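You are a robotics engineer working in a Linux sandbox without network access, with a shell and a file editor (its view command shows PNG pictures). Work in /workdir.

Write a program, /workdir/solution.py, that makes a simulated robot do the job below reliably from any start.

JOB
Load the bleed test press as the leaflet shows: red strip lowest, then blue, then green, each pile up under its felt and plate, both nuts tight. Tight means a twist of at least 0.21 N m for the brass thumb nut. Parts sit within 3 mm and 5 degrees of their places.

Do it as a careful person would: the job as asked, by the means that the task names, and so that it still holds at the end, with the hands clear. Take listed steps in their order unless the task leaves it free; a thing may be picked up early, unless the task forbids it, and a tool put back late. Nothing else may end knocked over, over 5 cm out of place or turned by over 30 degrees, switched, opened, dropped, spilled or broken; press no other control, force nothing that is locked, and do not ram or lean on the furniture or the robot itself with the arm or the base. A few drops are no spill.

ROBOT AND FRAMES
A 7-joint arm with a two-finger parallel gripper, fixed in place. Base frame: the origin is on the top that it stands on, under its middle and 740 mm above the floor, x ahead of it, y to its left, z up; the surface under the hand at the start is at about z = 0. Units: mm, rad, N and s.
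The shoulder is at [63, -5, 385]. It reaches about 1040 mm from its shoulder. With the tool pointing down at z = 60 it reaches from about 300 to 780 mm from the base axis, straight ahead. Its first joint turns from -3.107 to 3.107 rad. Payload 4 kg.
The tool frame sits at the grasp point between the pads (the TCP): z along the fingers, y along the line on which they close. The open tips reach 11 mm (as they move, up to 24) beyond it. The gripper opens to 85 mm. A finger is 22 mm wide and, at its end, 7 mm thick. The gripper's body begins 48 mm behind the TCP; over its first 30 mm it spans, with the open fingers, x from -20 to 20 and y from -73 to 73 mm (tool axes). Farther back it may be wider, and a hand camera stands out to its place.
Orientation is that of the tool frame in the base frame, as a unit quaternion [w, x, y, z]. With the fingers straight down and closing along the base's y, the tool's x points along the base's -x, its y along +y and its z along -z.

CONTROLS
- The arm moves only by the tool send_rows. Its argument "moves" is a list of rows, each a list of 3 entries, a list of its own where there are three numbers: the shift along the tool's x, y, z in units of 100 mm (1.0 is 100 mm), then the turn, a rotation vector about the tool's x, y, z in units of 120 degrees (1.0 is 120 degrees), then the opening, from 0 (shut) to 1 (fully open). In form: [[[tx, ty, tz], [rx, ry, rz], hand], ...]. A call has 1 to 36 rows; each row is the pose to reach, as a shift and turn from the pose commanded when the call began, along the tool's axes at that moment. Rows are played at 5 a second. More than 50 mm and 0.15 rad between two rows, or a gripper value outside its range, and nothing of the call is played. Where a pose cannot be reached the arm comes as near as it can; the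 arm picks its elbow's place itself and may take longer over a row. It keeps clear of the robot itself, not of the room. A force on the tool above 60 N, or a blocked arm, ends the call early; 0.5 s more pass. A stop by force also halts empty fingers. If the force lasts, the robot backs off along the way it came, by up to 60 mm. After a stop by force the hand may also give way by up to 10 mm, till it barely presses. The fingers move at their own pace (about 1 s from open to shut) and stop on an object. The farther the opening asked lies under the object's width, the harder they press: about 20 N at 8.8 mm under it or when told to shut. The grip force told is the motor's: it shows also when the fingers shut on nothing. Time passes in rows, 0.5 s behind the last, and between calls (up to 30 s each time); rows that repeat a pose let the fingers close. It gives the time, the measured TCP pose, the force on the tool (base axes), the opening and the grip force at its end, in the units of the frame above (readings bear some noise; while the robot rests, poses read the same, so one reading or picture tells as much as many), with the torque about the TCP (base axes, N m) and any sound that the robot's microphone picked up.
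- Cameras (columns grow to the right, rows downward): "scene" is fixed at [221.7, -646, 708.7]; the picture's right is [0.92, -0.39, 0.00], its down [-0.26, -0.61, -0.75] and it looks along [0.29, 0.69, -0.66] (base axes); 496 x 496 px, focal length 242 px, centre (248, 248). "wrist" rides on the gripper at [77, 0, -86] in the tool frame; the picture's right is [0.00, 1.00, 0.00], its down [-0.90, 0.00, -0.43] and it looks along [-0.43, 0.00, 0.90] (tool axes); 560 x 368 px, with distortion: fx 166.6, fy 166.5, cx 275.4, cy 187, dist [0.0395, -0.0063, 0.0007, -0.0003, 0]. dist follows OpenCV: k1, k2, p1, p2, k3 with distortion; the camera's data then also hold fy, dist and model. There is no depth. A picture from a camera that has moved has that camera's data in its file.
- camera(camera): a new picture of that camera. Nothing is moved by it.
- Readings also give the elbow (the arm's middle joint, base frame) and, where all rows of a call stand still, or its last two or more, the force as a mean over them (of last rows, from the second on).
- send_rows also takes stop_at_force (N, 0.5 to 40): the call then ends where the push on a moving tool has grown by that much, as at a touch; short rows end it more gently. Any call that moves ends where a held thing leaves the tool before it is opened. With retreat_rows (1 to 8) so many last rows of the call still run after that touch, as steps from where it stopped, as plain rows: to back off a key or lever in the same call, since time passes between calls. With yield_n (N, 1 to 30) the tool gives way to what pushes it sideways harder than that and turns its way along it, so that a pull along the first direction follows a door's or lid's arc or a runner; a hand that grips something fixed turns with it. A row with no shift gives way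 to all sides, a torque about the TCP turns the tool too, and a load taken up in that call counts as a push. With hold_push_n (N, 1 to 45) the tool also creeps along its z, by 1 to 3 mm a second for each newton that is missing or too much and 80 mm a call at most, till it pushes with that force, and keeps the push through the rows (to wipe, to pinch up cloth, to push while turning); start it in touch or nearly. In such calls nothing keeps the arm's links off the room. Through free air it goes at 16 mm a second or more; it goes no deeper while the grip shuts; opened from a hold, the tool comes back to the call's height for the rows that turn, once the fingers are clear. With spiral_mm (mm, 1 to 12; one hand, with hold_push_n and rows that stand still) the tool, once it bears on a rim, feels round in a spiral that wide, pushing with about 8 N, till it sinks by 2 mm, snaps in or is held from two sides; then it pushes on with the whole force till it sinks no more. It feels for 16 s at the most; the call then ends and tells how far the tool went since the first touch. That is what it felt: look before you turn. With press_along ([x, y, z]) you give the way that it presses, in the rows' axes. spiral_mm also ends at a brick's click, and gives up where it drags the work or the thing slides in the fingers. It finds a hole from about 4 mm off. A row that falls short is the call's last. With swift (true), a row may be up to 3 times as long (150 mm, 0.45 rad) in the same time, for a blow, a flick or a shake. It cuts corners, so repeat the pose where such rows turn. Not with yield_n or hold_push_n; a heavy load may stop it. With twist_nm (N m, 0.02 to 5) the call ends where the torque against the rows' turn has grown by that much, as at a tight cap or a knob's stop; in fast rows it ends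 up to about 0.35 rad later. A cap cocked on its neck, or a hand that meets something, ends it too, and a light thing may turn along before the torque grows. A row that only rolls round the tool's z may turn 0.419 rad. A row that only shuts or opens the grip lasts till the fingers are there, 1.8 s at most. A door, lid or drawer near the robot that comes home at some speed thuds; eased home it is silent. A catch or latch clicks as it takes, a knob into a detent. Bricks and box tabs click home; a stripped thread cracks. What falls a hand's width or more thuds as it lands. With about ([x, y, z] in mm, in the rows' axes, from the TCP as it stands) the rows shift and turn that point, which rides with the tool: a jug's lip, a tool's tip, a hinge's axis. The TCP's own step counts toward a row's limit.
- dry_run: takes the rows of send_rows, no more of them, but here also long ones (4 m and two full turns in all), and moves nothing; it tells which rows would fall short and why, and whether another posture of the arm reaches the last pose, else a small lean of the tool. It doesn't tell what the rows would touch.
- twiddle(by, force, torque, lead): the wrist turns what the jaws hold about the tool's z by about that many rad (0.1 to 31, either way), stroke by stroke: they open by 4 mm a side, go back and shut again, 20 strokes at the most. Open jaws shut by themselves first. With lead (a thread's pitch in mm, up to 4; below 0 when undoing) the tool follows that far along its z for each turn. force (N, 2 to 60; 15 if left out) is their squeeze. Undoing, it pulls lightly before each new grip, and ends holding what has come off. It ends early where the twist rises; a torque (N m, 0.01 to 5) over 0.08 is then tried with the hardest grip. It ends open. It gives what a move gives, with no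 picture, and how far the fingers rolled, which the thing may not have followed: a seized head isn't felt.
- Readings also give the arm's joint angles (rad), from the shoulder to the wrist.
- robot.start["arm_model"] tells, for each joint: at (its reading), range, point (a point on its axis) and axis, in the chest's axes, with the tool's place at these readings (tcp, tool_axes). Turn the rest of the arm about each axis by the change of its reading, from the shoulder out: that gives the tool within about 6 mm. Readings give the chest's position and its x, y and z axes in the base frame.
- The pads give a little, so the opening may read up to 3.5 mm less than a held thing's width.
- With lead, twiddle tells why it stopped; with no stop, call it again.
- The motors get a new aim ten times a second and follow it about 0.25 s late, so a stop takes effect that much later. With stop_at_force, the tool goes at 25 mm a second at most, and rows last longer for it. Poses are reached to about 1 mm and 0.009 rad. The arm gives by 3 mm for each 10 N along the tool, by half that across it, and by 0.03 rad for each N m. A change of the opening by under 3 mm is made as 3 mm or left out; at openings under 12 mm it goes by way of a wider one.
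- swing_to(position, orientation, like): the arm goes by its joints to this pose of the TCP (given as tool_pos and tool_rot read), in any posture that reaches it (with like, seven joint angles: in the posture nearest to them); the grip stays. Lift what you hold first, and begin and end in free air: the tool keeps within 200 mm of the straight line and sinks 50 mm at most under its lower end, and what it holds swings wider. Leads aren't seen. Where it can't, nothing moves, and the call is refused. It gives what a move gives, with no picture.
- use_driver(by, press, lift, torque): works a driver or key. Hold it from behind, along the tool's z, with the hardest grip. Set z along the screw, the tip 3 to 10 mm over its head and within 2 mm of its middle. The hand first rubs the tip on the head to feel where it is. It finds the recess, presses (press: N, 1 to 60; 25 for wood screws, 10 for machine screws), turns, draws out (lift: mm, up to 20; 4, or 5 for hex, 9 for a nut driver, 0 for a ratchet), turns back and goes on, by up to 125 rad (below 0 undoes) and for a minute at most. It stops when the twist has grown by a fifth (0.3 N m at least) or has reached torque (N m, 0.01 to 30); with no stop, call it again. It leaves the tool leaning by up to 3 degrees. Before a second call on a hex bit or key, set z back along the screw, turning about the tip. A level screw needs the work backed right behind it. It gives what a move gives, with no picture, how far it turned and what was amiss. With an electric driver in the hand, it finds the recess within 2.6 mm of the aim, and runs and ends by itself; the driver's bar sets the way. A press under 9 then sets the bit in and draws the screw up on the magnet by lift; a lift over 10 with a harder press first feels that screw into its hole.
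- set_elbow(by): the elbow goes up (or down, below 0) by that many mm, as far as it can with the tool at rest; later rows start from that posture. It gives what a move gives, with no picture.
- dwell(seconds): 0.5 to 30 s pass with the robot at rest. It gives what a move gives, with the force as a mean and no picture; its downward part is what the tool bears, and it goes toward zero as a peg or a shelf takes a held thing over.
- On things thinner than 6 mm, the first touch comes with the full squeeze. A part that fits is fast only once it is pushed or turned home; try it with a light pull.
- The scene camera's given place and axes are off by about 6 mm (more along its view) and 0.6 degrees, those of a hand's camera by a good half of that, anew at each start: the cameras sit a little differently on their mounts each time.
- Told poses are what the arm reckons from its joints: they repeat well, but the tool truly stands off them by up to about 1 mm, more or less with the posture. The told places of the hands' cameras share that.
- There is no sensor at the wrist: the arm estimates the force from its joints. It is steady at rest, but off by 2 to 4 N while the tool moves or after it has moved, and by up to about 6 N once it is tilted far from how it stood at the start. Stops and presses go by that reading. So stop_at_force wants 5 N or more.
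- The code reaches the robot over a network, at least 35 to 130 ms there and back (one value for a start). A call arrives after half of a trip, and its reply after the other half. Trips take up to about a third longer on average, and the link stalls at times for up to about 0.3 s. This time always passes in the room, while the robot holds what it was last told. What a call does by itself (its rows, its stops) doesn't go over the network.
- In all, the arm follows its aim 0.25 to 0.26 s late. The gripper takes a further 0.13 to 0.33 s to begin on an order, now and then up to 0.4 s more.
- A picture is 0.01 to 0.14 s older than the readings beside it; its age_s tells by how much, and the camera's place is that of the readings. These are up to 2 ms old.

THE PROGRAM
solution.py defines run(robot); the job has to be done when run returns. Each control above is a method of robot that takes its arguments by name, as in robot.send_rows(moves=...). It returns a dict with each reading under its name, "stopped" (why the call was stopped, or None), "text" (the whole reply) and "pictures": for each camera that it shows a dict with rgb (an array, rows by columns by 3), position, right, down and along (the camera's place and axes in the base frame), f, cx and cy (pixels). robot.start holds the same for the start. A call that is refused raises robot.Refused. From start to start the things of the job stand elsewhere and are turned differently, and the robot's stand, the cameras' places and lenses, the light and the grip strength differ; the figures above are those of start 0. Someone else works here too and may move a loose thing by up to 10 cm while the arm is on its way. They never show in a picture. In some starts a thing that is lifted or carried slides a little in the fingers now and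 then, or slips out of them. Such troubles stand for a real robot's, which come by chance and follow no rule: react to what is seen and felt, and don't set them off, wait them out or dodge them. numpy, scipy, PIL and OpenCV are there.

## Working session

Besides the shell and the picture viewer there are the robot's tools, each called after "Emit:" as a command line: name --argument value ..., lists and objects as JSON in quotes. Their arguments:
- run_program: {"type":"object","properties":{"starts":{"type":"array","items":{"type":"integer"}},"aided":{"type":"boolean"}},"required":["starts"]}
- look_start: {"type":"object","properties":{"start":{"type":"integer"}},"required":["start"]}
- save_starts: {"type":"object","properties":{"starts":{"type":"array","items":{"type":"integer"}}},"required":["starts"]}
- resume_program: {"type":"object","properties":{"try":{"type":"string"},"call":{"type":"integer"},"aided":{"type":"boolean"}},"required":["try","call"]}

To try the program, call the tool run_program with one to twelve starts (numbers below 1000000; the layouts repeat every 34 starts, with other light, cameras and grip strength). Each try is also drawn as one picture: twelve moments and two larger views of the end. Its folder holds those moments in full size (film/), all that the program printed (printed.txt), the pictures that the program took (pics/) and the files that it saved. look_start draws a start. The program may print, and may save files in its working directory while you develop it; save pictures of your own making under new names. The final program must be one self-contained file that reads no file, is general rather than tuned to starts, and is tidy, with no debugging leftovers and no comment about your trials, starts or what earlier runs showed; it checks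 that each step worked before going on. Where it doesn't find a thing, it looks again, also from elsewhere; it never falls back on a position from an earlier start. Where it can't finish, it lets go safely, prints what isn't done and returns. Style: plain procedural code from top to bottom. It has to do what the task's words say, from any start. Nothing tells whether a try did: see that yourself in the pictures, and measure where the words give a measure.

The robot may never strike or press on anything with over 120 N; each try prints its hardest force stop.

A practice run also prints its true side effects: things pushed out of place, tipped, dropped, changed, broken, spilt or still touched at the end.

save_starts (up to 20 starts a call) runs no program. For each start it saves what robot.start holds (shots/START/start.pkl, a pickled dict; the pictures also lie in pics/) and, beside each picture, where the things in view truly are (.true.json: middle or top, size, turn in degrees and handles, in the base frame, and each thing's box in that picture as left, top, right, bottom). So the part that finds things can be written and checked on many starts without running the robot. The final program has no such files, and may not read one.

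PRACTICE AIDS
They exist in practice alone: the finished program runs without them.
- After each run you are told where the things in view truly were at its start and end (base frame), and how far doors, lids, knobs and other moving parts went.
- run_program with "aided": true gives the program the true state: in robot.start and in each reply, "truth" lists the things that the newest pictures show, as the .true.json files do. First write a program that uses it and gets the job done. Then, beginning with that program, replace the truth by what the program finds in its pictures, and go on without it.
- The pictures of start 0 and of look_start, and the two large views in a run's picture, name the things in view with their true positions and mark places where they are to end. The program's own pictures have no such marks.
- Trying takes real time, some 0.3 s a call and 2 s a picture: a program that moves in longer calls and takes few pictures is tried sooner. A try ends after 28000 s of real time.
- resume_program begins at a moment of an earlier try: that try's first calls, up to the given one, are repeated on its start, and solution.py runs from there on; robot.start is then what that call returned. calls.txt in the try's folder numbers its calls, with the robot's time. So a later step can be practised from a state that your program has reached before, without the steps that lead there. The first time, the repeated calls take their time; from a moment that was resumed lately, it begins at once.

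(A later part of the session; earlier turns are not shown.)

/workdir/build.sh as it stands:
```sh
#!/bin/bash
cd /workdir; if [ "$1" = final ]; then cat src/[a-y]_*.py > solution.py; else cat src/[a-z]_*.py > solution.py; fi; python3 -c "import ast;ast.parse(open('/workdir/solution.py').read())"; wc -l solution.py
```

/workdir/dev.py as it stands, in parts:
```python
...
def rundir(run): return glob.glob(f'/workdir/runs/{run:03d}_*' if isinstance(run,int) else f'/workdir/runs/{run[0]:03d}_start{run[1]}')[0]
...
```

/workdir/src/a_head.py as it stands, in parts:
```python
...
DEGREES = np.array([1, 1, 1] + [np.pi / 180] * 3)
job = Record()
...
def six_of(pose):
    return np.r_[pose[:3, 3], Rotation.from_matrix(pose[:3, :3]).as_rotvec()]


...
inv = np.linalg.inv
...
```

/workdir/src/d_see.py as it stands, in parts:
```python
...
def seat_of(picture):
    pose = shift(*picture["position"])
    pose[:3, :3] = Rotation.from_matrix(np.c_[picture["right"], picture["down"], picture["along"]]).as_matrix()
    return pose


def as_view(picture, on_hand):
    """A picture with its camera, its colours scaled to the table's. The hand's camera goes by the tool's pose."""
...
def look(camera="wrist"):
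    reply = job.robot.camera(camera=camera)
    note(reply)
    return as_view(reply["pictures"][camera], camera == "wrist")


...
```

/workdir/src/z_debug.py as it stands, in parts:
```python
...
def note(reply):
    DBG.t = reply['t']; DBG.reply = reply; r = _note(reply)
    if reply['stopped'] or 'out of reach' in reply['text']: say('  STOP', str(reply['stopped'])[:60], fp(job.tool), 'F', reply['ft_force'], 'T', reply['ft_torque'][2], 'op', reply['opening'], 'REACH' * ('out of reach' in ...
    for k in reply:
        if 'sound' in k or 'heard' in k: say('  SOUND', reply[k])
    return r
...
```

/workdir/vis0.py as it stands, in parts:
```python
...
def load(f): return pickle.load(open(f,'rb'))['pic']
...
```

```bash
cd /workdir && cat src/f_steps.py
```

```text
# ---------------------------------------------------------------- taking stock

def upright(point, height, swivel=0.0):
    """The tool pointing down over a point, its camera turned by swivel from straight away from the arm."""
    away = point[:2] - job.arm.points[0][:2]
    return shift(*point[:2], height) @ turn(z=np.arctan2(away[1], away[0]) + swivel) @ DOWN


def look_round(point, height):
    """Views with the camera on four sides of a point, from as near to it as the hand gets."""
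    views = []
    for swivel in np.array([2.2, 0.75, -0.75, -2.2]) * (1 if job.joints[6] > 0 else -1):
        if any(travel(upright(point + part * (job.centre - point), height, swivel)) for part in (0, 0.2, 0.4, 0.6)):
            views.append(look())
    return views


def find_work_area(views):
    """The point between the specimens and the plates; where they don't show, one near the hand."""
    spots = [spot(views, kind, job.tool[:3, 3], 600, KINDS[kind].rest, fixed_blocks())[0] for kind in ("green strip", "plate")]
    if min(score for score, _ in spots) < 0.25 or apart(spots[0][1], spots[1][1]) > 750:
        return job.tool[:3, 3] * 0.9
    return (spots[0][1][:3, 3] + spots[1][1][:3, 3]) / 2


def seat_camera(views):
    """Fit the hand camera's seat on the open fingers. Give a view, in the tool frame, in which only they are dark."""
    bright = np.sort([view.rgb for view in views], 0)[-2]
    fingers = Record(**{**vars(views[0]), "rgb": bright, "pose": np.eye(4), "opening": None})
    pose = best_outline([fingers], "fingers", np.eye(4), (4, 4, 7, 0, 0, 0))
    seen = fit([fingers], "fingers", pose, (3, 3, 3, 0, 0, 0.3))
    if seen.share > 0.7:
        job.eye = inv(seen.pose) @ job.eye
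    return fingers


def find_press():
    """Find the press and the leaflet, and fit the hand camera's seat on the press. Give the views taken."""
    start = job.robot.start["pictures"]
    views = [as_view(start["scene"], False), as_view(start["wrist"], True)]
    set_jaws(85)
    for _ in range(4):
        rise(320)
        job.centre = find_work_area(views)
        high = look_round(job.centre, 320)
        fingers = seat_camera(high) if len(high) > 1 else None
        for score, pose in spot(high, "press", job.centre, 260, 0, fixed_blocks(), 2) if fingers else ():
            rough = fit(high, "press", pose, (5, 5, 0, 0, 0, 3))
            if score > 0.35 and rough.share > 0.3:
                job.press, job.centre, eye = rough.pose, rough.pose[:3, 3], job.eye
                low = look_round(job.centre, 150)
                exact = fit(high + low, "press", job.press, (5, 5, 0, 0, 0, 3), (), (4, 3, 2, 1.5), fingers)
                if exact.share > 0.7:
                    job.press = exact.pose
                    job.leaflet = find_leaflet(high + low)
                    return high + low
                job.press, job.eye = None, eye
                break
        views = high + [look("scene")]
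    raise RuntimeError("the press was not found")


def overlaps(pose, other, kind):
    length, width, _ = KINDS[kind].size
    x, y, _ = np.abs((inv(other) @ pose)[:3, 3])
    return x < length / 2 + 4 and y < width / 2 + 4


def take_stock(views):
    """Note where the parts are laid out, and the boards under them."""
    wanted = STACK + ["nut", "nut"]
    for kind in sorted(set(wanted)):
        count = wanted.count(kind)
        for score, pose in spot(views, kind, job.centre, 470, KINDS[kind].rest, fixed_blocks(), count + 3):
            taken = overlaps(pose, job.press, "press") or any(overlaps(pose, part.pose, part.kind) for part in job.parts)
            if score > 0.3 and not taken and count:
                job.parts.append(Record(kind=kind, pose=pose))
                count -= 1
    job.boards = [block(part.pose, KINDS[part.kind].size[0], KINDS[part.kind].size[1] + 20, -17, -12)
                  for part in job.parts if KINDS[part.kind].rest]


# ---------------------------------------------------------------- looking again

def see_press(views, pose, hidden=()):
    stack = [block(pose, 142, 56, 19, job.level)] * (job.stacked > 2) + [block(pose, 92, 42, 19, job.level)] * (job.stacked > 0)
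    return fit(views, "press", pose, (3, 3, 0, 0, 0, 2), stack + list(hidden))


def follow_press(view, hidden=()):
    """Follow the press, should it have shifted a little; tell whether the view shows it."""
    seen = see_press([view], job.press, hidden)
    if seen.share > 0.5 and apart(seen.pose, job.press) + 60 * abs(yaw_of(inv(job.press) @ seen.pose)) > 1.8:
        job.press = seen.pose
    return seen.share > 0.4


def survey_press():
    """Measure the press anew from all sides, wherever it has been moved to. Give the views taken."""
    rise(175)
    set_jaws(85)
    for _ in range(3):
        views = look_round(job.centre, 175)
        seen = see_press(views, job.press)
        if seen.share > 0.6:
            job.press, job.centre = seen.pose, seen.pose[:3, 3]
            return views
        views += look_round(job.centre, 300)
        fits = [see_press(views, facing_like("press", pose, job.press)) for _, pose in spot(views, "press", job.centre, 160, 0, (), 3)]
        job.press = max(fits + [seen], key=lambda seen: seen.share).pose
        job.centre = job.press[:3, 3]
    raise RuntimeError("the press was lost from sight")


def see_part(views, kind, pose, spread):
    """Fit a part that lies within a spread of a pose."""
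    spread, blocks = np.multiply(spread, [1, 1, 1, 1, 1, kind != "nut"]), post_blocks() * (kind != "nut")
    return fit(views, kind, best_outline(views, kind, pose, spread, blocks), np.minimum(spread, 3), blocks)


def is_known(kind, pose):
    """Whether a part at this pose would be another of its kind, loose or put in before."""
    others = [part.pose for part in job.parts if part.kind == kind]
    others += [job.press @ shift(x, 0, height) for x, height in job.nutted.items() if kind == "nut"]
    buried = apart(pose, job.press) < 12 and pose[2, 3] < job.level - 4
    return buried or any(apart(pose, other) < 12 and abs(pose[2, 3] - other[2, 3]) < 3.5 + 6 * (kind == "nut") for other in others)


def search_near(views, kind, point):
    """The pose of a stray part that lies near a point in whatever way, or None."""
    undersides = {0, 9, 18, 27} | ({job.level, job.level + 8} if np.linalg.norm(point[:2] - job.centre[:2]) < 200 else set())
    spots = [pose for z in undersides for score, pose in spot(views, kind, point, 130, z, fixed_blocks(), 3) if score > 0.15]
    fits = [see_part(views, kind, pose, (3, 3, 4, 8, 6, 3)) for pose in spots]
    fits = [seen for seen in fits if seen.merit > 0.35 and seen.pose[2, 3] > -3 and not is_known(kind, seen.pose)]
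    return max(fits, key=lambda seen: seen.merit).pose if fits else None


def search_widely(kind):
    """Look over the whole table for a stray part, and closely at the likeliest places."""
    views = look_round(job.centre, 320) + [look("scene")]
    for x, y in ((-220, 40), (0, 180), (220, 40)):
        if travel(upright((job.press @ shift(x, y * away_from_leaflet()))[:3, 3], 320)):
            views.append(look())
    spots = [found for z in (0, 17) for found in spot(views, kind, job.centre, 470, z, fixed_blocks(), 6)]
    tried = [part.pose for part in job.parts]
    for score, pose in sorted(spots, key=lambda found: -found[0]):
        if score > 0.15 and all(apart(pose, other) > 20 for other in tried) and len(tried) < len(job.parts) + 4:
            tried.append(pose)
            found = search_near(look_round(pose[:3, 3], 175), kind, pose[:3, 3])
            if found is not None:
                return found
    raise RuntimeError(f"a {kind} was not found")


def find_again(part, views):
    """Find a part that isn't where it was meant to be, beginning where it was last known and with views of the press."""
    point = part.pose[:3, 3]
    found = search_near(views if apart(part.pose, job.press) < 40 else look_round(point, 175), part.kind, point)
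    part.pose = found if found is not None else search_widely(part.kind)


def at_seat(kind, pose, seat):
    off = six_of(inv(job.press @ seat) @ facing_like(kind, pose, job.press)) / DEGREES
    if KINDS[kind].holes:
        return np.hypot(*off[:2]) < 2.5 and abs(off[2]) < 4 and np.hypot(*off[3:5]) < 6
    return np.hypot(*off[:2]) < 2.1 and abs(off[2]) < 3 and np.linalg.norm(off[3:]) < 3.5


def askew_top(views):
    """The strip or felt on top of the stack, if the views show that it has shifted."""
    kind = STACK[job.stacked - 1]
    if job.stacked and not KINDS[kind].holes:
        seat = shift(z=job.level - KINDS[kind].size[2])
        seen = see_part(views, kind, job.press @ seat, (4, 4, 0, 0, 0, 4))
        if seen.merit > 0.5 and not at_seat(kind, seen.pose, seat):
            return Record(kind=kind, pose=seen.pose)
    return None


# ---------------------------------------------------------------- picking up

def locate(part, spread):
    """Measure where a part lies under the hand; tell whether it is there."""
    seen = see_part([look()], part.kind, part.pose, (spread, spread, 0, 0, 0, 3))
    if seen.merit > 0.3:
        part.pose = seen.pose
    return seen.merit > 0.3


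def holding(part):
    """Whether the fingers still hold the part, whose pose is noted as long as they do and where they lose it."""
    part.pose = job.tool @ inv(part.grasp)
    return abs(job.opening - KINDS[part.kind].width) < 4


def pick_up(part, seat):
    """Take up a part so that it can go to its seat in the press; tell whether that worked."""
    spec = KINDS[part.kind]
    set_jaws(spec.width + 16)
    plan = plan_move(part, seat)
    if plan.cost == np.inf or not travel(plan.path[0], plan.joints) or not locate(part, 5):
        return False
    plan = plan_move(part, seat)
    if plan.cost == np.inf or not travel(plan.path[0], plan.joints):
        return False
    if not (move(*plan.path[1:3]) and locate(part, 2)):
        move(*plan.path[1::-1])
        return False
    pose = part.pose @ plan.facing
    path = pick_path(pose, plan.grasp, plan.sidestep)
    settle(path[2], 0.6)
    # The tips move forward as the jaws shut, so the open ones first feel whether there is room for that.
    growth = shift(z=tip_reach(spec.width) - tip_reach(job.opening) + 0.8)
    if not feel_to(path[3] @ growth, 2, 7):
        path[3] = path[3] @ shift(z=min((inv(path[3] @ growth) @ job.tool)[2, 3], 0))
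    settle(path[3], 0.8)
    part.grasp = centred(inv(pose) @ job.tool)
    if tip_height(part.kind, part.grasp) < spec.size[2] + 16 * (part.kind == "bar") - 1.8:
        set_jaws(spec.width - 10 if spec.width > 20 else 0)
        if holding(part):
            part.home = part.home if part.home is not None else part.pose
            job.held = part
            return move(*path[2::-1], step=20) and holding(part)
        set_jaws(spec.width + 16)
    move(*path[2::-1])
    return False


def measure_hold(view, part):
    """Note the grasp that the picture shows, since a part may slide and tip in the fingers."""
    kind, pose = part.kind, job.tool @ inv(part.grasp)
    loose = fit([view], kind, best_outline([view], kind, pose, (5, 0, 4, 3, 6, 0)), (3, 0.4, 3, 3, 4, 0.4))
    firm = fit([view], kind, best_outline([view], kind, pose, (4, 0, 0, 0, 0, 0)), (3, 0.4, 0.2, 0, 0.2, 0.4), (), (2.5, 1.5))
    seen = loose if loose.share > max(firm.share + 0.18, 0.5) else firm
    if seen.share > 0.35:
        part.grasp = centred(inv(seen.pose) @ job.tool)


def let_go():
    """Lay a part that is still held back where it came from, or else on the table under the hand, and lift the hand."""
    part, job.held = job.held, None
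    if part is not None and holding(part):
        rise(TRAVEL_Z + 10)
        plan = plan_pick(Record(kind=part.kind, pose=part.home), part.grasp)
        path = plan.path
        if plan.cost == np.inf or not travel(path[0], plan.joints, load_balls(part.kind, part.grasp)):
            path = pick_path(shift(*part.pose[:2, 3]) @ turn(z=yaw_of(part.pose)), part.grasp, 0)
        if holding(part) and feel_to(path[1], 5, 8) and move(path[2]):
            feel_to(shift(z=0.5) @ path[3], 2, 6)
        holding(part)
        set_jaws(KINDS[part.kind].width + 12)
        move(*[pose for pose in path[2::-1] if pose[2, 3] > job.tool[2, 3] - 1] or [job.tool])
    rise()


# ---------------------------------------------------------------- putting in

def lower_onto_posts(part, place, search):
    """Thread a held part's holes over the posts and lower it to its place; tell whether it got there."""
    def down_to(height):
        return shift(z=height - place[2, 3]) @ place @ part.grasp

    move(down_to(POST_TOP + 8), step=10)
    settle(down_to(POST_TOP + 8), 0.2)
    if not feel_to(down_to(POST_TOP - 7), 1, 6):
        if not (search and holding(part)):
            return False
        play(np.zeros((3, 6)), hold_push_n=8, spiral_mm=4, press_along=list(-job.tool[2, :3]))
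        place = shift(*(job.tool @ inv(part.grasp))[:2, 3] - place[:2, 3]) @ place
        if not feel_to(down_to(POST_TOP - 10), 1, 6):
            return False
    if part.kind == "nut":
        move(down_to(place[2, 3] - 2), step=1, stop_at_force=6)
    elif feel_to(down_to(place[2, 3] + 7), 3.5, 8):
        move(down_to(place[2, 3] + 0.5), step=1.2, stop_at_force=7)
    return job.tool[2, 3] < down_to(place[2, 3] + 9)[2, 3]


def lower_between_posts(part, place):
    """Lower a held strip or felt till it, or the finger tips, are just over its bed; tell whether it got there."""
    lowest = shift(z=0.8 - min(tip_height(part.kind, part.grasp), 0)) @ place @ part.grasp
    move(shift(z=POST_TOP + 10 - place[2, 3]) @ place @ part.grasp)
    if not feel_to(shift(z=7) @ lowest, 5, 8):
        return False
    settle(shift(z=7) @ lowest)
    move(lowest, step=1, stop_at_force=7)
    return True


def put_in(part, seat):
    """Bring the held part to its seat in the press and let go; tell whether that worked."""
    kind = part.kind
    for attempt in range(5):
        plan, planned = plan_place(kind, seat, part.grasp), part.grasp
        if plan.cost == np.inf or not travel(plan.path[0], plan.joints, load_balls(kind, planned)) or not holding(part):
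            return False
        view = look()
        measure_hold(view, part)
        ready = follow_press(view, [part_block(kind, job.tool @ inv(part.grasp), 3)]) and askew_top([view]) is None
        if not ready and not part.checked:
            part.checked = True
            return False
        if abs(six_of(inv(planned) @ part.grasp)[4]) > np.radians(4):
            continue
        place = job.press @ plan.seat
        above = place_path(place, part.grasp)[1]
        if not move(above):
            return False
        there = lower_onto_posts(part, place, attempt > 0) if KINDS[kind].holes else lower_between_posts(part, place)
        if not holding(part):
            return False
        if there:
            job.held = None
            set_jaws(KINDS[kind].width + 12)
        move(shift(z=above[2, 3] - job.tool[2, 3]) @ job.tool, step=30 if there else 8)
        if there:
            return True
    return False


def lies_right(part, seat):
    """Look whether a strip or felt has come to lie on its seat; the posts see to that for the other parts."""
    if KINDS[part.kind].holes:
        return True
    seen = see_part([look()], part.kind, job.press @ seat, (3, 3, 0, 0, 0, 3))
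    return seen.merit > 0.35 and at_seat(part.kind, seen.pose, seat)


def choose(kind, seat):
    """Of the parts of a kind, the one that is easiest to take."""
    parts = [part for part in job.parts if part.kind == kind]
    if not parts:
        return Record(kind=kind, pose=search_widely(kind))
    part = min(parts, key=lambda part: plan_move(part, seat).cost) if parts[1:] else parts[0]
    job.parts = [other for other in job.parts if other is not part]
    return part


def bring(part, seat):
    """Get a part to its seat in the press, finding it again whenever it has been moved or has slipped away."""
    part.home, part.checked = None, False
    for _ in range(8):
        if pick_up(part, seat) and put_in(part, seat) and lies_right(part, seat):
            return
        let_go()
        views = survey_press()
        find_again(part, views)
        if at_seat(part.kind, part.pose, seat):
            return
        if apart(part.pose, job.press) < 90:
            part.checked = False
            continue
        top = askew_top(views)
        if top is not None:
            job.stacked, job.level = job.stacked - 1, job.level - KINDS[top.kind].size[2]
            stack(top)
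    raise RuntimeError(f"a {part.kind} could not be put in")


def stack(part):
    bring(part, shift(z=job.level))
    job.stacked, job.level = job.stacked + 1, job.level + KINDS[part.kind].size[2]


# ---------------------------------------------------------------- the nuts

def nut_grip(x):
    """The tool's pose around the knurl of the nut on a post, rolled back for a stroke."""
    return upright((job.press @ shift(x))[:3, 3], job.nutted[x] + 6 + tip_reach(28), STROKE / 2)


def roll(angle, pace=0.4, lead=0.0, wait=0, **options):
    angles = np.r_[np.zeros(wait), np.linspace(0, angle, int(abs(angle) / pace + 0.99) + 1)[1:]]
    return play([np.array([0, 0, lead * angle / (2 * np.pi), 0, 0, angle]) for angle in angles], **options)


def look_at_nut(x):
    """Go over a post and note how high its nut sits."""
    rise()
    set_jaws(35)
    for last in (False, True):
        if not travel(upright((job.press @ shift(x))[:3, 3], 160)):
            raise RuntimeError("a post is out of reach")
        view = look()
        pressed = follow_press(view)
        seen = see_part([view], "nut", job.press @ shift(x, 0, job.nutted[x]), (0.5, 0.5, 3, 0, 0, 0))
        if seen.merit > 0.4 and (pressed or last):
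            job.nutted[x] = np.clip(seen.pose[2, 3], job.level, job.level + THREAD)
            return
        survey_press()
        set_jaws(35)
    raise RuntimeError("a nut is not on its post")


def reach_nut(x):
    look_at_nut(x)
    roll(-STROKE / 2)
    if not feel_to(nut_grip(x), 4, 8) and distance(job.tool, nut_grip(x)) > 4:
        raise RuntimeError("the fingers found no room around a nut")
    settle(nut_grip(x))


def stroke(x, angle, pace, **options):
    """Grip the nut, turn it, let go and roll back; tell whether it resisted."""
    if abs(job.joints[2]) > 0.8:
        reach_nut(x)
    set_jaws(0)
    if abs(job.opening - KINDS["nut"].width) > 4:
        raise RuntimeError("a nut is not on its post")
    before = job.tool
    resisted = not roll(angle, pace, PITCH, **options)
    angle = six_of(inv(before) @ job.tool)[5]
    job.nutted[x] = max(job.nutted[x] - angle * PITCH / (2 * np.pi), job.level)
    job.jaws = 35
    roll(-angle, wait=2)
    settle(nut_grip(x), 0.9)
    return resisted


def run_down(x):
    """Turn a nut down its post till it is seen to be close over the bar."""
    for _ in range(4):
        reach_nut(x)
        if job.nutted[x] < job.level + 2.5:
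            return
        while job.nutted[x] > job.level + 1.2:
            stroke(x, STROKE, 0.4)
    raise RuntimeError("a nut does not go down its post")


def tighten(x):
    """Turn a nut slowly till it stands the twist twice running; tell whether it does."""
    reach_nut(x)
    held = 0
    for _ in range(10):
        held = held + 1 if stroke(x, 1.2, 0.04, twist_nm=TIGHT) else 0
        if held == 2:
            return True
    return False


def fasten_nuts():
    """Run both nuts down to the bar before either is tightened, so that the bar stays level."""
    for x in (POST_X, -POST_X):
        seat = shift(x, 0, job.level + THREAD)
        bring(choose("nut", seat), seat)
        job.nutted[x] = job.level + THREAD
        run_down(x)
        for _ in range(8):
            if stroke(x, STROKE, 0.15, twist_nm=SNUG):
                break
    tight = {x: tighten(x) for x in (POST_X, -POST_X, POST_X)}
    rise()
    if not all(tight.values()):
        raise RuntimeError("the nuts did not come tight")


# ---------------------------------------------------------------- the job

def run(robot):
    job.robot, job.arm = robot, read_arm_model(robot.start)
    note(robot.start)
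    job.eye = inv(job.tool) @ seat_of(robot.start["pictures"]["wrist"])
    job.press = job.leaflet = job.held = None
    job.parts, job.boards, job.nutted = [], [], {}
    job.stacked, job.level = 0, KINDS["press"].size[2]
    try:
        take_stock(find_press())
        for kind in STACK:
            stack(choose(kind, shift(z=job.level)))
        fasten_nuts()
        print("The press is loaded and both nuts are tight.")
    except (RuntimeError, robot.Refused) as trouble:
        let_go()
        print(f"Not done: {', '.join(STACK[job.stacked:] + ['tightening the nuts'])}. Reason: {trouble}.")
    rise(220)
```

```bash
cd /workdir && cat src/z_debug.py; cat dev.py sv.py tr.py
```

```text
# ======================= DEBUG (development builds only)
import pickle, time, inspect, traceback
np.set_printoptions(precision=1, suppress=True, linewidth=200)
DBG = Record(views=[], t=0, truth=[], reply=None, events=[], log=open('log.txt', 'w'), rng=None)
NM = {'red carpet strip': 'red strip', 'blue carpet strip': 'blue strip', 'green carpet strip': 'green strip', 'white felt pad': 'felt', 'clear press plate': 'plate', 'blue pressure bar': 'bar', 'brass thumb nut': 'nut', 'bleed test press': 'press'}
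def fp(p): return '(%.1f %.1f %.1f y%.1f t%.1f)' % (*p[:3, 3], np.degrees(yaw_of(p)), np.degrees(np.arccos(min(1, abs(p[2, 2])))))
def near(kind, pose):
    if kind not in KINDS: return ''
    c = (pose @ shift(z=KINDS[kind].size[2] / 2))[:3, 3]
    T = [t for t in DBG.truth if NM.get(t['name']) == kind]
    if not T: return ''
    t = min(T, key=lambda t: np.linalg.norm(t['centre'] - c))
    d = pose[:3, :3].T @ (c - t['centre'])
    return 'err[%.1f %.1f z%.1f y%.1f] tilt %s' % (d[0], d[1], c[2] - t['centre'][2] + {'bar': 8, 'press': 46}.get(kind, 0), 0 if kind == 'nut' else np.degrees(wrap(yaw_of(pose) - np.radians(t['yaw']), np.pi)), t['tilt'])
def say(*a): print('%6.1f' % DBG.t, *a, flush=True, file=DBG.log)
def by(n=2): return inspect.stack()[n].function
_note = note
def note(reply):
    DBG.t = reply['t']; DBG.reply = reply; r = _note(reply)
    if reply['stopped'] or 'out of reach' in reply['text']: say('  STOP', str(reply['stopped'])[:60], fp(job.tool), 'F', reply['ft_force'], 'T', reply['ft_torque'][2], 'op', reply['opening'], 'REACH' * ('out of reach' in reply['text']), [f.function for f in inspect.stack()[3:5]])
    for k in reply:
        if 'sound' in k or 'heard' in k: say('  SOUND', reply[k])
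    return r
def look(camera='wrist'):
    r = job.robot.camera(camera=camera); note(r); pic = r['pictures'][camera]; DBG.truth = r.get('truth', [])
    rec = dict(pic=pic, opening=job.opening if camera == 'wrist' else None, tool=job.tool, truth=DBG.truth, t=DBG.t, by=[f.function for f in inspect.stack()[1:7]], job={k: v for k, v in vars(job).items() if k != 'robot'})
    rec['pic'] = dict(pic, rgb=cv2.imencode('.png', pic['rgb'])[1])
    pickle.dump(rec, open('v%03d.pkl' % len(DBG.views), 'wb')); DBG.views.append(1)
    v = as_view(pic, camera == 'wrist'); v.n = len(DBG.views) - 1
    return v
_fit = fit
def fit(views, kind, pose, *a, **k):
    r = _fit(views, kind, pose, *a, **k)
    who = [f.function for f in inspect.stack()[1:4] if f.function not in ('see_part', 'see_press', '<listcomp>')][0]
    if who != 'search_near' or r.merit > 0.25: say('  fit', who, kind, 'v', getattr(views[-1], 'n', '?'), fp(r.pose), 's%.2f m%.2f' % (r.share, r.merit), near(kind, r.pose))
    return r
def wrapf(name, report):
    f = globals()[name]
    def g(*a, **k):
        r = f(*a, **k); report(r, *a, **k); return r
    globals()[name] = g
wrapf('spot', lambda r, views, kind, centre, span, *a: span > 200 and say('  spot', kind, ' '.join('%.2f(%d,%d)' % (s, *p[:2, 3]) for s, p in r)))
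wrapf('plan_move', lambda r, part, seat: say('PLAN', part.kind, 'NONE' if r.cost == np.inf else 'cost %.0f lean %.0f along %.0f side %d' % (r.cost, np.degrees(np.arcsin(-r.grasp[0, 2])), (r.grasp @ shift(z=22))[0, 3], r.sidestep), fp(part.pose)))
wrapf('travel', lambda r, pose, joints=None, *a: (not r or joints is not None and np.abs(joints - job.joints).max() > 0.15) and say('  TRAVEL', r, fp(pose), 'want', joints, 'got', job.joints))
wrapf('measure_hold', lambda r, view, part: say('  hold', fp(job.tool @ inv(part.grasp)), near(part.kind, job.tool @ inv(part.grasp)), 'tip %.1f op %.1f' % (tip_height(part.kind, part.grasp), job.opening)))
wrapf('find_leaflet', lambda r, views: say('  leaflet', fp(r @ shift(y=96)), [(t['centre'], t['yaw']) for t in DBG.truth if t['name'] == 'leaflet'], 'eye', job.eye[:3, 3]))
wrapf('stroke', lambda r, x, angle, pace, **k: pace < 0.3 and say('NUT', x, pace, r, 'q3 %.1f' % job.joints[2], '%.1f' % job.nutted[x]))
wrapf('pick_up', lambda r, part, seat: say('PICK', part.kind, r, 'op', job.opening, 'grip', DBG.reply['grip_force'], 'tip %.1f' % tip_height(part.kind, part.grasp) if r else ''))
wrapf('put_in', lambda r, part, seat: say('PUT', part.kind, r))
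wrapf('lies_right', lambda r, part, seat: r or say('ASKEW', part.kind))
wrapf('find_again', lambda r, part, views: (say('FOUND', part.kind, fp(part.pose), near(part.kind, part.pose)), DBG.events.append('%s@%d' % (part.kind, DBG.t))))
wrapf('survey_press', lambda r: say('SURVEY', fp(job.press), near('press', job.press)))
wrapf('askew_top', lambda r, views: r is not None and say('TOP ASKEW', fp(r.pose)))
wrapf('play', lambda r, sixes, **k: 'spiral_mm' in k and say('SPIRAL', DBG.reply['text'][:400]))
def nut_truth(x):
    look(); p = (job.press @ shift(x))[:2, 3]
    return [(t['centre'][2], t['yaw']) for t in DBG.truth if 'nut' in t['name'] and np.linalg.norm(t['centre'][:2] - p) < 9], [t['yaw'] for t in DBG.truth if t['name'] == 'bleed test press']
def torque_test():
    x = POST_X; reach_nut(x); say('TT start', nut_truth(x))
    for k in range(3):
        set_jaws(0); r0 = job.robot.dwell(seconds=1); before = job.tool
        roll(0.3, 0.03); r1 = job.robot.dwell(seconds=1); note(r1)
        say('TT', r0['ft_torque'][2], r1['ft_torque'][2], 'grip', r1['grip_force'], nut_truth(x))
        job.jaws = 35; roll(-0.3, wait=2); settle(nut_grip(x), 0.9)
    for tq in (0.3, 0.5):
        r = job.robot.twiddle(by=1.0, force=60, torque=tq, lead=PITCH); note(r); job.jaws = job.opening
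        say('TT twiddle', r['text'][:330].replace('\n', ' '), nut_truth(x))
    rise(220)
_run = run
def run(robot):
    DBG.rng = np.random.default_rng(int(abs(robot.start['tool_pos'][0] * 10 + robot.start['pictures']['wrist']['rgb'].sum())))
    try:
        _run(robot)
        if TORQUE_TEST and len(job.nutted) == 2: torque_test()
    except Exception: print(traceback.format_exc()[-700:])
    print('t=%d' % DBG.t, *DBG.events)
TORQUE_TEST = True
import sys,time,os,glob,pickle
os.environ['OMP_NUM_THREADS']='1'
exec(''.join(open(f).read() for f in sorted(glob.glob('/workdir/src/[a-y]_*.py'))))
from kin0 import truth
np.set_printoptions(precision=2,suppress=True,linewidth=200)
NM={'red carpet strip':'red strip','blue carpet strip':'blue strip','green carpet strip':'green strip','white felt pad':'felt','clear press plate':'plate','blue pressure bar':'bar','brass thumb nut':'nut','bleed test press':'press'}
PT=lambda t:shift(*t['centre'][:2],t['foot_top_z'][0])@turn(z=np.radians(t['yaw']))
def rundir(run): return glob.glob(f'/workdir/runs/{run:03d}_*' if isinstance(run,int) else f'/workdir/runs/{run[0]:03d}_start{run[1]}')[0]
def loadv(run,n):
    r=pickle.load(open(rundir(run)+f'/v{n:03d}.pkl','rb'))
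    if r['pic']['rgb'].ndim<3: r['pic']['rgb']=cv2.imdecode(r['pic']['rgb'],-1)
    for k,v in r['job'].items(): setattr(job,k,v)
    job.tool=r['tool']
    if r['opening'] is not None: job.opening=r['opening']
    if np.linalg.norm(job.eye[:3,3])<40: job.eye=EYES.get(rundir(run),shift(76.8,0,-85.8)@turn(y=np.radians(-25.48))@turn(z=np.pi/2))
    v=as_view(r['pic'],r['opening'] is not None); v.raw=r['pic']['rgb'][...,:3]; v.truth=r['truth']; v.by=r['by']; v.t=r['t']; v.n=n
    return v
def crop(v,kind,pose,S=6,marks=True,pad=14,extra=None):
    L,W,H=KINDS[kind].size
    box=np.array([(x*L/2,y*W/2,z) for x in(-1,1) for y in (-1,1) for z in (0,H)])
    px=project(v,carry(pose,box)); lo=np.maximum(px.min(0)-pad,0).astype(int); hi=np.minimum(px.max(0)+pad,v.raw.shape[1::-1]).astype(int)
    im=cv2.resize(np.ascontiguousarray(v.raw[lo[1]:hi[1],lo[0]:hi[0]]),None,fx=S,fy=S,interpolation=cv2.INTER_CUBIC)
    if marks:
        pts=edges_in(v,kind,pose,()).points if extra is None else extra
        for p in project(v,carry(pose,pts)):
            cv2.circle(im,tuple(((p-lo+0.5)*S).astype(int)),1,(255,255,0),-1)
    cv2.putText(im,str(v.n),(2,12),0,0.45,(255,255,255),1)
    return im
def sheet(ims,out,cols=2):
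    h=max(i.shape[0] for i in ims);w=max(i.shape[1] for i in ims)
    rows=-(-len(ims)//cols);M=np.zeros((rows*h,cols*w,3),np.uint8)
    for k,i in enumerate(ims): M[k//cols*h:k//cols*h+i.shape[0],k%cols*w:k%cols*w+i.shape[1]]=i
    cv2.imwrite(out,M[...,::-1])
def tpose(v,kind,near=None):
    T=[t for t in v.truth if NM.get(t['name'])==kind]
    if near is not None: T.sort(key=lambda t:np.linalg.norm(np.array(t['centre'])-near[:3]))
    t=T[0]; return shift(*t['centre'][:2],t['centre'][2]-KINDS[kind].size[2]/2-{'bar':8,'press':46}.get(kind,0))@turn(z=np.radians(t['yaw']))
EYES=pickle.load(open('/workdir/eyes.pkl','rb')) if os.path.exists('/workdir/eyes.pkl') else {}
# sv.py run start n n n : sheet of views
from dev import *
run=(int(sys.argv[1]),int(sys.argv[2]))
ims=[]
for n in map(int,sys.argv[3:]):
    v=loadv(run,n); im=np.ascontiguousarray(v.raw); cv2.putText(im,f'{n} {v.t} {v.by[0]}',(2,12),0,0.45,(255,255,0),1); ims.append(im)
sheet(ims,'pics/a.png',3 if len(ims)>4 else 2)
# tr.py run start kind : truth changes
from dev import *
run=(int(sys.argv[1]),int(sys.argv[2])); last=[]
for n in range(len(glob.glob(rundir(run)+'/v*.pkl'))):
    v=loadv(run,n)
    for t in v.truth:
        k=NM.get(t['name'],t['name'])
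        if len(sys.argv)>3 and sys.argv[3] not in k: continue
        key=(k,np.array(t['centre']),t['tilt'],t['yaw'])
        if not any(l[0]==k and np.abs(l[1]-key[1]).max()<1.5 and abs(l[2]-key[2])<2 and (k=='nut' or abs(l[3]-key[3])<2) for l in last):
            if n>7: print(n,v.t,v.by[0][:10],k,t['centre'],'yaw',t['yaw'],'tilt',t['tilt'])
            last.append(key)
```

Emit:
run_program --starts '[1,3,4,9]' --aided true

```text
start 1: the program ran to its end; ended at 10 s after 4 calls; force stops 0; side effects: none; picture: runs/018_start1/film.png
truly, at the start (base frame, mm): red carpet strip middle [555.0, 307.0, 23.0], turned -6.0 degrees; white felt pad middle [670.0, 217.0, 19.0], turned -6.0 degrees; clear press plate middle [169.0, 204.0, 20.0], turned 0.0 degrees; blue carpet strip middle [563.0, 385.0, 23.0], turned -6.0 degrees; white felt pad middle [678.0, 294.0, 19.0], turned -6.0 degrees; clear press plate middle [168.0, 294.0, 20.0], turned 0.0 degrees; green carpet strip middle [547.0, 230.0, 23.0], turned -6.0 degrees; white felt pad middle [686.0, 372.0, 19.0], turned -6.0 degrees; clear press plate middle [168.0, 384.0, 20.0], turned 0.0 degrees; blue pressure bar middle [342.0, 367.0, 13.0], turned -17.0 degrees; brass thumb nut middle [483.0, -11.0, 8.0], turned -37.0 degrees; brass thumb nut middle [288.0, 101.0, 8.0], turned -80.0 degrees; leaflet middle [411.0, 548.0, 133.0], turned -3.0 degrees; plate board middle [168.0, 294.0, 9.0], turned 0.0 degrees; bleed test press middle [380.0, 250.0, 55.0], turned 0.0 degrees
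truly, at the end (base frame, mm): red carpet strip middle [555.0, 307.0, 23.0], turned -6.0 degrees; white felt pad middle [670.0, 217.0, 19.0], turned -6.0 degrees; clear press plate middle [169.0, 204.0, 20.0], turned 0.0 degrees; blue carpet strip middle [563.0, 385.0, 23.0], turned -6.0 degrees; white felt pad middle [678.0, 294.0, 19.0], turned -6.0 degrees; clear press plate middle [168.0, 294.0, 20.0], turned 0.0 degrees; green carpet strip middle [547.0, 230.0, 23.0], turned -6.0 degrees; white felt pad middle [686.0, 372.0, 19.0], turned -6.0 degrees; clear press plate middle [168.0, 384.0, 20.0], turned 0.0 degrees; blue pressure bar middle [342.0, 367.0, 13.0], turned -17.0 degrees; brass thumb nut middle [483.0, -11.0, 8.0], turned -37.0 degrees; brass thumb nut middle [288.0, 101.0, 8.0], turned -80.0 degrees; bleed test press middle [380.0, 250.0, 55.0], turned 0.0 degrees; leaflet middle [411.0, 548.0, 133.0], turned -3.0 degrees; plate board middle [168.0, 294.0, 9.0], turned 0.0 degrees; specimen board middle [616.0, 301.0, 9.0], turned -6.0 degrees
 call last):
  File "solution.py", line 1273, in run
    _run(robot)
    ~~~~^^^^^^^
  File "solution.py", line 1192, in run
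    take_stock(find_press())
               ~~~~~~~~~~^^
  File "solution.py", line 769, in find_press
    high = look_round(job.centre, 320)
  File "solution.py", line 738, in look_round
    views.append(look())
                 ~~~~^^
  File "solution.py", line 1225, in look
    r = job.robot.camera(camera=camera); note(r); pic = r['pictures'][camera]; DBG.truth = r.get('truth', [])
                                         ~~~~^^^
  File "solution.py", line 1219, in note
    DBG.t = reply['t']; DBG.reply = reply; r = _note(reply)
            ~~~~~^^^^^
KeyError: 't'

t=10

start 3: the program ran to its end; ended at 10 s after 4 calls; force stops 0; side effects: none; picture: runs/018_start3/film.png
truly, at the start (base frame, mm): red carpet strip middle [626.0, 109.0, 23.0], turned 3.0 degrees; white felt pad middle [754.0, 38.0, 19.0], turned 3.0 degrees; clear press plate middle [201.0, 20.0, 20.0], turned 5.0 degrees; blue carpet strip middle [622.0, 187.0, 23.0], turned 3.0 degrees; white felt pad middle [750.0, 115.0, 19.0], turned 3.0 degrees; clear press plate middle [194.0, 110.0, 20.0], turned 5.0 degrees; green carpet strip middle [630.0, 31.0, 23.0], turned 3.0 degrees; white felt pad middle [746.0, 193.0, 19.0], turned 3.0 degrees; clear press plate middle [187.0, 200.0, 20.0], turned 5.0 degrees; blue pressure bar middle [424.0, 274.0, 13.0], turned -147.0 degrees; brass thumb nut middle [323.0, 15.0, 8.0], turned -2.0 degrees; brass thumb nut middle [393.0, 56.0, 8.0], turned 7.0 degrees; leaflet middle [443.0, 455.0, 133.0], turned -1.0 degrees; bleed test press middle [430.0, 150.0, 55.0], turned 0.0 degrees; plate board middle [194.0, 110.0, 9.0], turned 5.0 degrees
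truly, at the end (base frame, mm): red carpet strip middle [626.0, 109.0, 23.0], turned 3.0 degrees; white felt pad middle [754.0, 38.0, 19.0], turned 3.0 degrees; clear press plate middle [201.0, 20.0, 20.0], turned 5.0 degrees; blue carpet strip middle [622.0, 187.0, 23.0], turned 3.0 degrees; white felt pad middle [750.0, 115.0, 19.0], turned 3.0 degrees; clear press plate middle [194.0, 110.0, 20.0], turned 5.0 degrees; green carpet strip middle [630.0, 31.0, 23.0], turned 3.0 degrees; white felt pad middle [746.0, 193.0, 19.0], turned 3.0 degrees; clear press plate middle [187.0, 200.0, 20.0], turned 5.0 degrees; blue pressure bar middle [424.0, 274.0, 13.0], turned -147.0 degrees; brass thumb nut middle [323.0, 15.0, 8.0], turned -2.0 degrees; brass thumb nut middle [393.0, 56.0, 8.0], turned 7.0 degrees; bleed test press middle [430.0, 150.0, 55.0], turned 0.0 degrees; plate board middle [194.0, 110.0, 9.0], turned 5.0 degrees; leaflet middle [443.0, 455.0, 133.0], turned -1.0 degrees; specimen board middle [688.0, 112.0, 9.0], turned 3.0 degrees
 call last):
  File "solution.py", line 1273, in run
    _run(robot)
    ~~~~^^^^^^^
  File "solution.py", line 1192, in run
    take_stock(find_press())
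               ~~~~~~~~~~^^
  File "solution.py", line 769, in find_press
    high = look_round(job.centre, 320)
  File "solution.py", line 738, in look_round
    views.append(look())
                 ~~~~^^
  File "solution.py", line 1225, in look
    r = job.robot.camera(camera=camera); note(r); pic = r['pictures'][camera]; DBG.truth = r.get('truth', [])
                                         ~~~~^^^
  File "solution.py", line 1219, in note
    DBG.t = reply['t']; DBG.reply = reply; r = _note(reply)
            ~~~~~^^^^^
KeyError: 't'

t=10

start 4: the program ran to its end; ended at 10 s after 4 calls; force stops 0; side effects: none; picture: runs/018_start4/film.png
truly, at the start (base frame, mm): red carpet strip middle [220.0, 623.0, 23.0], turned 102.0 degrees; white felt pad middle [270.0, 761.0, 19.0], turned 102.0 degrees; clear press plate middle [328.0, 169.0, 20.0], turned 67.0 degrees; blue carpet strip middle [144.0, 607.0, 23.0], turned 102.0 degrees; white felt pad middle [194.0, 745.0, 19.0], turned 102.0 degrees; clear press plate middle [245.0, 203.0, 20.0], turned 67.0 degrees; green carpet strip middle [296.0, 640.0, 23.0], turned 102.0 degrees; white felt pad middle [118.0, 728.0, 19.0], turned 102.0 degrees; clear press plate middle [162.0, 238.0, 20.0], turned 67.0 degrees; blue pressure bar middle [34.0, 596.0, 13.0], turned -95.0 degrees; brass thumb nut middle [118.0, 367.0, 8.0], turned 177.0 degrees; brass thumb nut middle [104.0, 496.0, 8.0], turned -83.0 degrees; bleed test press middle [200.0, 430.0, 55.0], turned 90.0 degrees; plate board middle [245.0, 203.0, 9.0], turned 67.0 degrees
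truly, at the end (base frame, mm): red carpet strip middle [220.0, 623.0, 23.0], turned 102.0 degrees; white felt pad middle [270.0, 761.0, 19.0], turned 102.0 degrees; clear press plate middle [328.0, 169.0, 20.0], turned 67.0 degrees; blue carpet strip middle [144.0, 607.0, 23.0], turned 102.0 degrees; white felt pad middle [194.0, 745.0, 19.0], turned 102.0 degrees; clear press plate middle [245.0, 203.0, 20.0], turned 67.0 degrees; green carpet strip middle [296.0, 640.0, 23.0], turned 102.0 degrees; white felt pad middle [118.0, 728.0, 19.0], turned 102.0 degrees; clear press plate middle [162.0, 238.0, 20.0], turned 67.0 degrees; blue pressure bar middle [34.0, 596.0, 13.0], turned -95.0 degrees; brass thumb nut middle [118.0, 367.0, 8.0], turned 177.0 degrees; brass thumb nut middle [104.0, 496.0, 8.0], turned -83.0 degrees; bleed test press middle [200.0, 430.0, 55.0], turned 90.0 degrees; plate board middle [245.0, 203.0, 9.0], turned 67.0 degrees; specimen board middle [207.0, 684.0, 9.0], turned 102.0 degrees; leaflet middle [-114.0, 471.0, 133.0], turned 92.0 degrees
 call last):
  File "solution.py", line 1273, in run
    _run(robot)
    ~~~~^^^^^^^
  File "solution.py", line 1192, in run
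    take_stock(find_press())
               ~~~~~~~~~~^^
  File "solution.py", line 769, in find_press
    high = look_round(job.centre, 320)
  File "solution.py", line 738, in look_round
    views.append(look())
                 ~~~~^^
  File "solution.py", line 1225, in look
    r = job.robot.camera(camera=camera); note(r); pic = r['pictures'][camera]; DBG.truth = r.get('truth', [])
                                         ~~~~^^^
  File "solution.py", line 1219, in note
    DBG.t = reply['t']; DBG.reply = reply; r = _note(reply)
            ~~~~~^^^^^
KeyError: 't'

t=9

start 9: the program ran to its end; ended at 9 s after 3 calls; force stops 0; side effects: none; picture: runs/018_start9/film.png
truly, at the start (base frame, mm): red carpet strip middle [641.0, 176.0, 23.0], turned 8.0 degrees; white felt pad middle [775.0, 116.0, 19.0], turned 8.0 degrees; clear press plate middle [207.0, 40.0, 20.0], turned -7.0 degrees; blue carpet strip middle [630.0, 253.0, 23.0], turned 8.0 degrees; white felt pad middle [764.0, 193.0, 19.0], turned 8.0 degrees; clear press plate middle [219.0, 129.0, 20.0], turned -7.0 degrees; green carpet strip middle [652.0, 98.0, 23.0], turned 8.0 degrees; white felt pad middle [753.0, 270.0, 19.0], turned 8.0 degrees; clear press plate middle [230.0, 218.0, 20.0], turned -7.0 degrees; blue pressure bar middle [405.0, 264.0, 13.0], turned 2.0 degrees; brass thumb nut middle [610.0, -93.0, 8.0], turned -30.0 degrees; brass thumb nut middle [440.0, 26.0, 8.0], turned -108.0 degrees; leaflet middle [489.0, 425.0, 133.0], turned -1.0 degrees; plate board middle [219.0, 129.0, 9.0], turned -7.0 degrees; bleed test press middle [430.0, 150.0, 55.0], turned 0.0 degrees
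truly, at the end (base frame, mm): red carpet strip middle [641.0, 176.0, 23.0], turned 8.0 degrees; white felt pad middle [775.0, 116.0, 19.0], turned 8.0 degrees; clear press plate middle [207.0, 40.0, 20.0], turned -7.0 degrees; blue carpet strip middle [630.0, 253.0, 23.0], turned 8.0 degrees; white felt pad middle [764.0, 193.0, 19.0], turned 8.0 degrees; clear press plate middle [219.0, 129.0, 20.0], turned -7.0 degrees; green carpet strip middle [652.0, 98.0, 23.0], turned 8.0 degrees; white felt pad middle [753.0, 270.0, 19.0], turned 8.0 degrees; clear press plate middle [230.0, 218.0, 20.0], turned -7.0 degrees; blue pressure bar middle [405.0, 264.0, 13.0], turned 2.0 degrees; brass thumb nut middle [610.0, -93.0, 8.0], turned -30.0 degrees; brass thumb nut middle [440.0, 26.0, 8.0], turned -108.0 degrees; bleed test press middle [430.0, 150.0, 55.0], turned 0.0 degrees; leaflet middle [489.0, 425.0, 133.0], turned -1.0 degrees; plate board middle [219.0, 129.0, 9.0], turned -7.0 degrees; specimen board middle [703.0, 184.0, 9.0], turned 8.0 degrees
 call last):
  File "solution.py", line 1273, in run
    _run(robot)
    ~~~~^^^^^^^
  File "solution.py", line 1192, in run
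    take_stock(find_press())
               ~~~~~~~~~~^^
  File "solution.py", line 769, in find_press
    high = look_round(job.centre, 320)
  File "solution.py", line 738, in look_round
    views.append(look())
                 ~~~~^^
  File "solution.py", line 1225, in look
    r = job.robot.camera(camera=camera); note(r); pic = r['pictures'][camera]; DBG.truth = r.get('truth', [])
                                         ~~~~^^^
  File "solution.py", line 1219, in note
    DBG.t = reply['t']; DBG.reply = reply; r = _note(reply)
            ~~~~~^^^^^
KeyError: 't'

t=9
```

```bash
cd /workdir && grep -n -A12 "^def look" src_v1/*.py | head -70; cat runs/018_start9/calls.txt | head; ls runs/018_start9 runs/018_start9/pics; cat runs/018_start9/pics/*wrist*.json | head -60; cat runs/018_start1/log.txt
```

```text
src_v1/d_see.py:14:def look(camera="wrist"):
src_v1/d_see.py-15-    picture = job.robot.camera(camera=camera)["pictures"][camera]
src_v1/d_see.py-16-    return as_view(picture, job.opening if camera == "wrist" else None)
src_v1/d_see.py-17-
src_v1/d_see.py-18-
src_v1/d_see.py-19-def camera_pose(view):
src_v1/d_see.py-20-    return view.pose if view.opening is None else view.pose @ job.eye
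src_v1/d_see.py-21-
src_v1/d_see.py-22-
src_v1/d_see.py-23-def project(view, points, camera=None):
src_v1/d_see.py-24-    local = carry(inv(camera_pose(view) if camera is None else camera), points)
src_v1/d_see.py-25-    x, y = np.moveaxis(np.clip(local[..., :2] / np.maximum(local[..., 2:], 1e-3), -2.5, 2.5), -1, 0)
src_v1/d_see.py-26-    k1, k2, p1, p2, k3 = view.dist
--
src_v1/f_steps.py:9:def look_round(point, height):
src_v1/f_steps.py-10-    swivels = np.array([2.2, 0.75, -0.75, -2.2]) * (1 if job.joints[6] > 0 else -1)
src_v1/f_steps.py-11-    return [look() for swivel in swivels if travel(upright(point, height, swivel))]
src_v1/f_steps.py-12-
src_v1/f_steps.py-13-
src_v1/f_steps.py-14-def find_work_area(views):
src_v1/f_steps.py-15-    """The point between the specimens and the plates, or None."""
src_v1/f_steps.py-16-    spots = [spot(views, kind, job.tool[:3, 3], 600, KINDS[kind].rest, fixed_blocks())[0] for kind in ("green strip", "plate")]
src_v1/f_steps.py-17-    if min(score for score, _ in spots) < 0.25 or apart(spots[0][1], spots[1][1]) > 750:
src_v1/f_steps.py-18-        return None
src_v1/f_steps.py-19-    return (spots[0][1][:3, 3] + spots[1][1][:3, 3]) / 2
src_v1/f_steps.py-20-
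src_v1/f_steps.py-21-
--
src_v1/z_debug.py:24:def look(camera='wrist'):
src_v1/z_debug.py-25-    r = job.robot.camera(camera=camera); pic = r['pictures'][camera]; DBG.truth = r.get('truth', [])
src_v1/z_debug.py-26-    import inspect
src_v1/z_debug.py-27-    rec = dict(pic=pic, opening=job.opening if camera == 'wrist' else None, tool=job.tool, truth=DBG.truth, t=DBG.t, by=[f.function for f in inspect.stack()[1:5]], job={k: v for k, v in vars(job).items() if k != 'robot'})
src_v1/z_debug.py-28-    rec['pic'] = dict(pic, rgb=cv2.imencode('.png', pic['rgb'])[1])
src_v1/z_debug.py-29-    pickle.dump(rec, open('v%03d.pkl' % len(DBG.views), 'wb')); DBG.views.append(1)
src_v1/z_debug.py-30-    v = as_view(pic, rec['opening']); v.n = len(DBG.views) - 1
src_v1/z_debug.py-31-    return v
src_v1/z_debug.py-32-_fit = fit
src_v1/z_debug.py-33-def fit(views, kind, pose, *a, **k):
src_v1/z_debug.py-34-    import inspect
src_v1/z_debug.py-35-    r = _fit(views, kind, pose, *a, **k)
src_v1/z_debug.py-36-    by = inspect.stack()[1].function
1 1.2 s send_rows
2 9.2 s swing_to
3 9.2 s camera
runs/018_start9:
calls.txt
film
film.png
log.txt
pics
printed.txt
solution.py

runs/018_start9/pics:
000_scene.json
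000_scene.png
000_wrist.json
000_wrist.png
004_wrist.json
004_wrist.png
{"position": [210.8, 326.8, 426.5], "right": [-0.0004, 1.0, 0.0004], "down": [0.9025, 0.0001, 0.4308], "along": [0.4308, 0.0006, -0.9025], "f": 166.6, "cx": 275.4, "cy": 187.0, "fy": 166.5, "dist": [0.0395, -0.0063, 0.0007, -0.0003, 0], "model": "radial", "age_s": 0.02}{"position": [376.4, 204.8, 405.9], "right": [0.5107, 0.8597, 0.0015], "down": [0.7768, -0.4622, 0.4278], "along": [0.3685, -0.2173, -0.9039], "f": 166.6, "cx": 275.4, "cy": 187.0, "fy": 166.5, "dist": [0.0395, -0.0063, 0.0007, -0.0003, 0], "model": "radial", "age_s": 0.024}   2.2   spot green strip 0.52(546,245)
   2.2   spot plate 0.62(167,382)
```

```bash
cd /workdir && cat > t15.py <<'E'
from dev import *
run=(17,2)
E=[]
for n in range(0,50):
    try: r=pickle.load(open(rundir(run)+f'/v{n:03d}.pkl','rb'))
    except: break
    if r['opening'] is None: continue
    e=six_of(inv(r['tool'])@seat_of(r['pic']))/DEGREES
    E.append(e)
E=np.array(E); print(E[:25]); print(E.std(0))
E
python3 t15.py
```

```text
[[ 77.91  -0.77 -85.68 -20.04 -20.06  88.26]
 [ 75.97  -0.86 -85.7  -20.   -19.97  88.33]
 [ 75.81   0.9  -85.9  -19.85 -19.96  88.32]
 [ 77.37   0.88 -85.71 -20.01 -19.98  88.35]
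 [ 77.61   0.99 -85.88 -20.01 -20.14  88.3 ]
 [ 76.07   0.49 -85.75 -19.97 -19.97  88.3 ]
 [ 76.07  -0.64 -86.   -20.07 -19.94  88.29]
 [ 77.62  -0.96 -85.93 -20.11 -19.98  88.27]
 [ 76.16   1.14 -85.68 -19.94 -20.02  88.32]
 [ 76.01   0.5  -85.5  -19.97 -19.89  88.26]
 [ 75.81   0.82 -85.6  -19.91 -19.99  88.32]
 [ 75.81   0.74 -85.6  -19.88 -19.94  88.4 ]
 [ 76.47   0.68 -85.52 -19.94 -20.    88.23]
 [ 75.7    0.5  -85.9  -19.86 -19.96  88.3 ]
 [ 75.7    0.5  -85.7  -19.91 -19.91  88.31]
 [ 76.23   0.48 -85.85 -19.9  -19.86  88.35]
 [ 76.07   1.05 -85.5  -19.94 -19.95  88.38]
 [ 75.77   0.09 -85.75 -20.04 -19.94  88.29]
 [ 76.01   0.34 -85.9  -20.03 -19.92  88.31]
 [ 76.53   0.76 -85.48 -19.86 -20.02  88.24]
 [ 77.36   0.81 -85.72 -19.99 -20.03  88.4 ]
 [ 76.18   0.5  -85.67 -19.97 -19.97  88.25]
 [ 76.09  -0.58 -85.66 -19.97 -20.    88.28]
 [ 77.29  -0.96 -85.7  -20.   -19.94  88.26]
 [ 76.15   0.89 -85.7  -19.97 -19.99  88.31]]
[0.57 0.52 0.2  0.08 0.07 0.05]
```

```bash
cd /workdir && python3 - <<'E'
import re
p='src/d_see.py'; s=open(p).read()
s=s.replace('''    reply = job.robot.camera(camera=camera)
    note(reply)
    return as_view(reply["pictures"][camera], camera == "wrist")''','''    return as_view(job.robot.camera(camera=camera)["pictures"][camera], camera == "wrist")''')
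open(p,'w').write(s)
p='src/z_debug.py'; s=open(p).read()
s=s.replace("r = job.robot.camera(camera=camera); note(r); pic","r = job.robot.camera(camera=camera); pic")
open(p,'w').write(s)
E
./build.sh
```

```text
1275 solution.py
```

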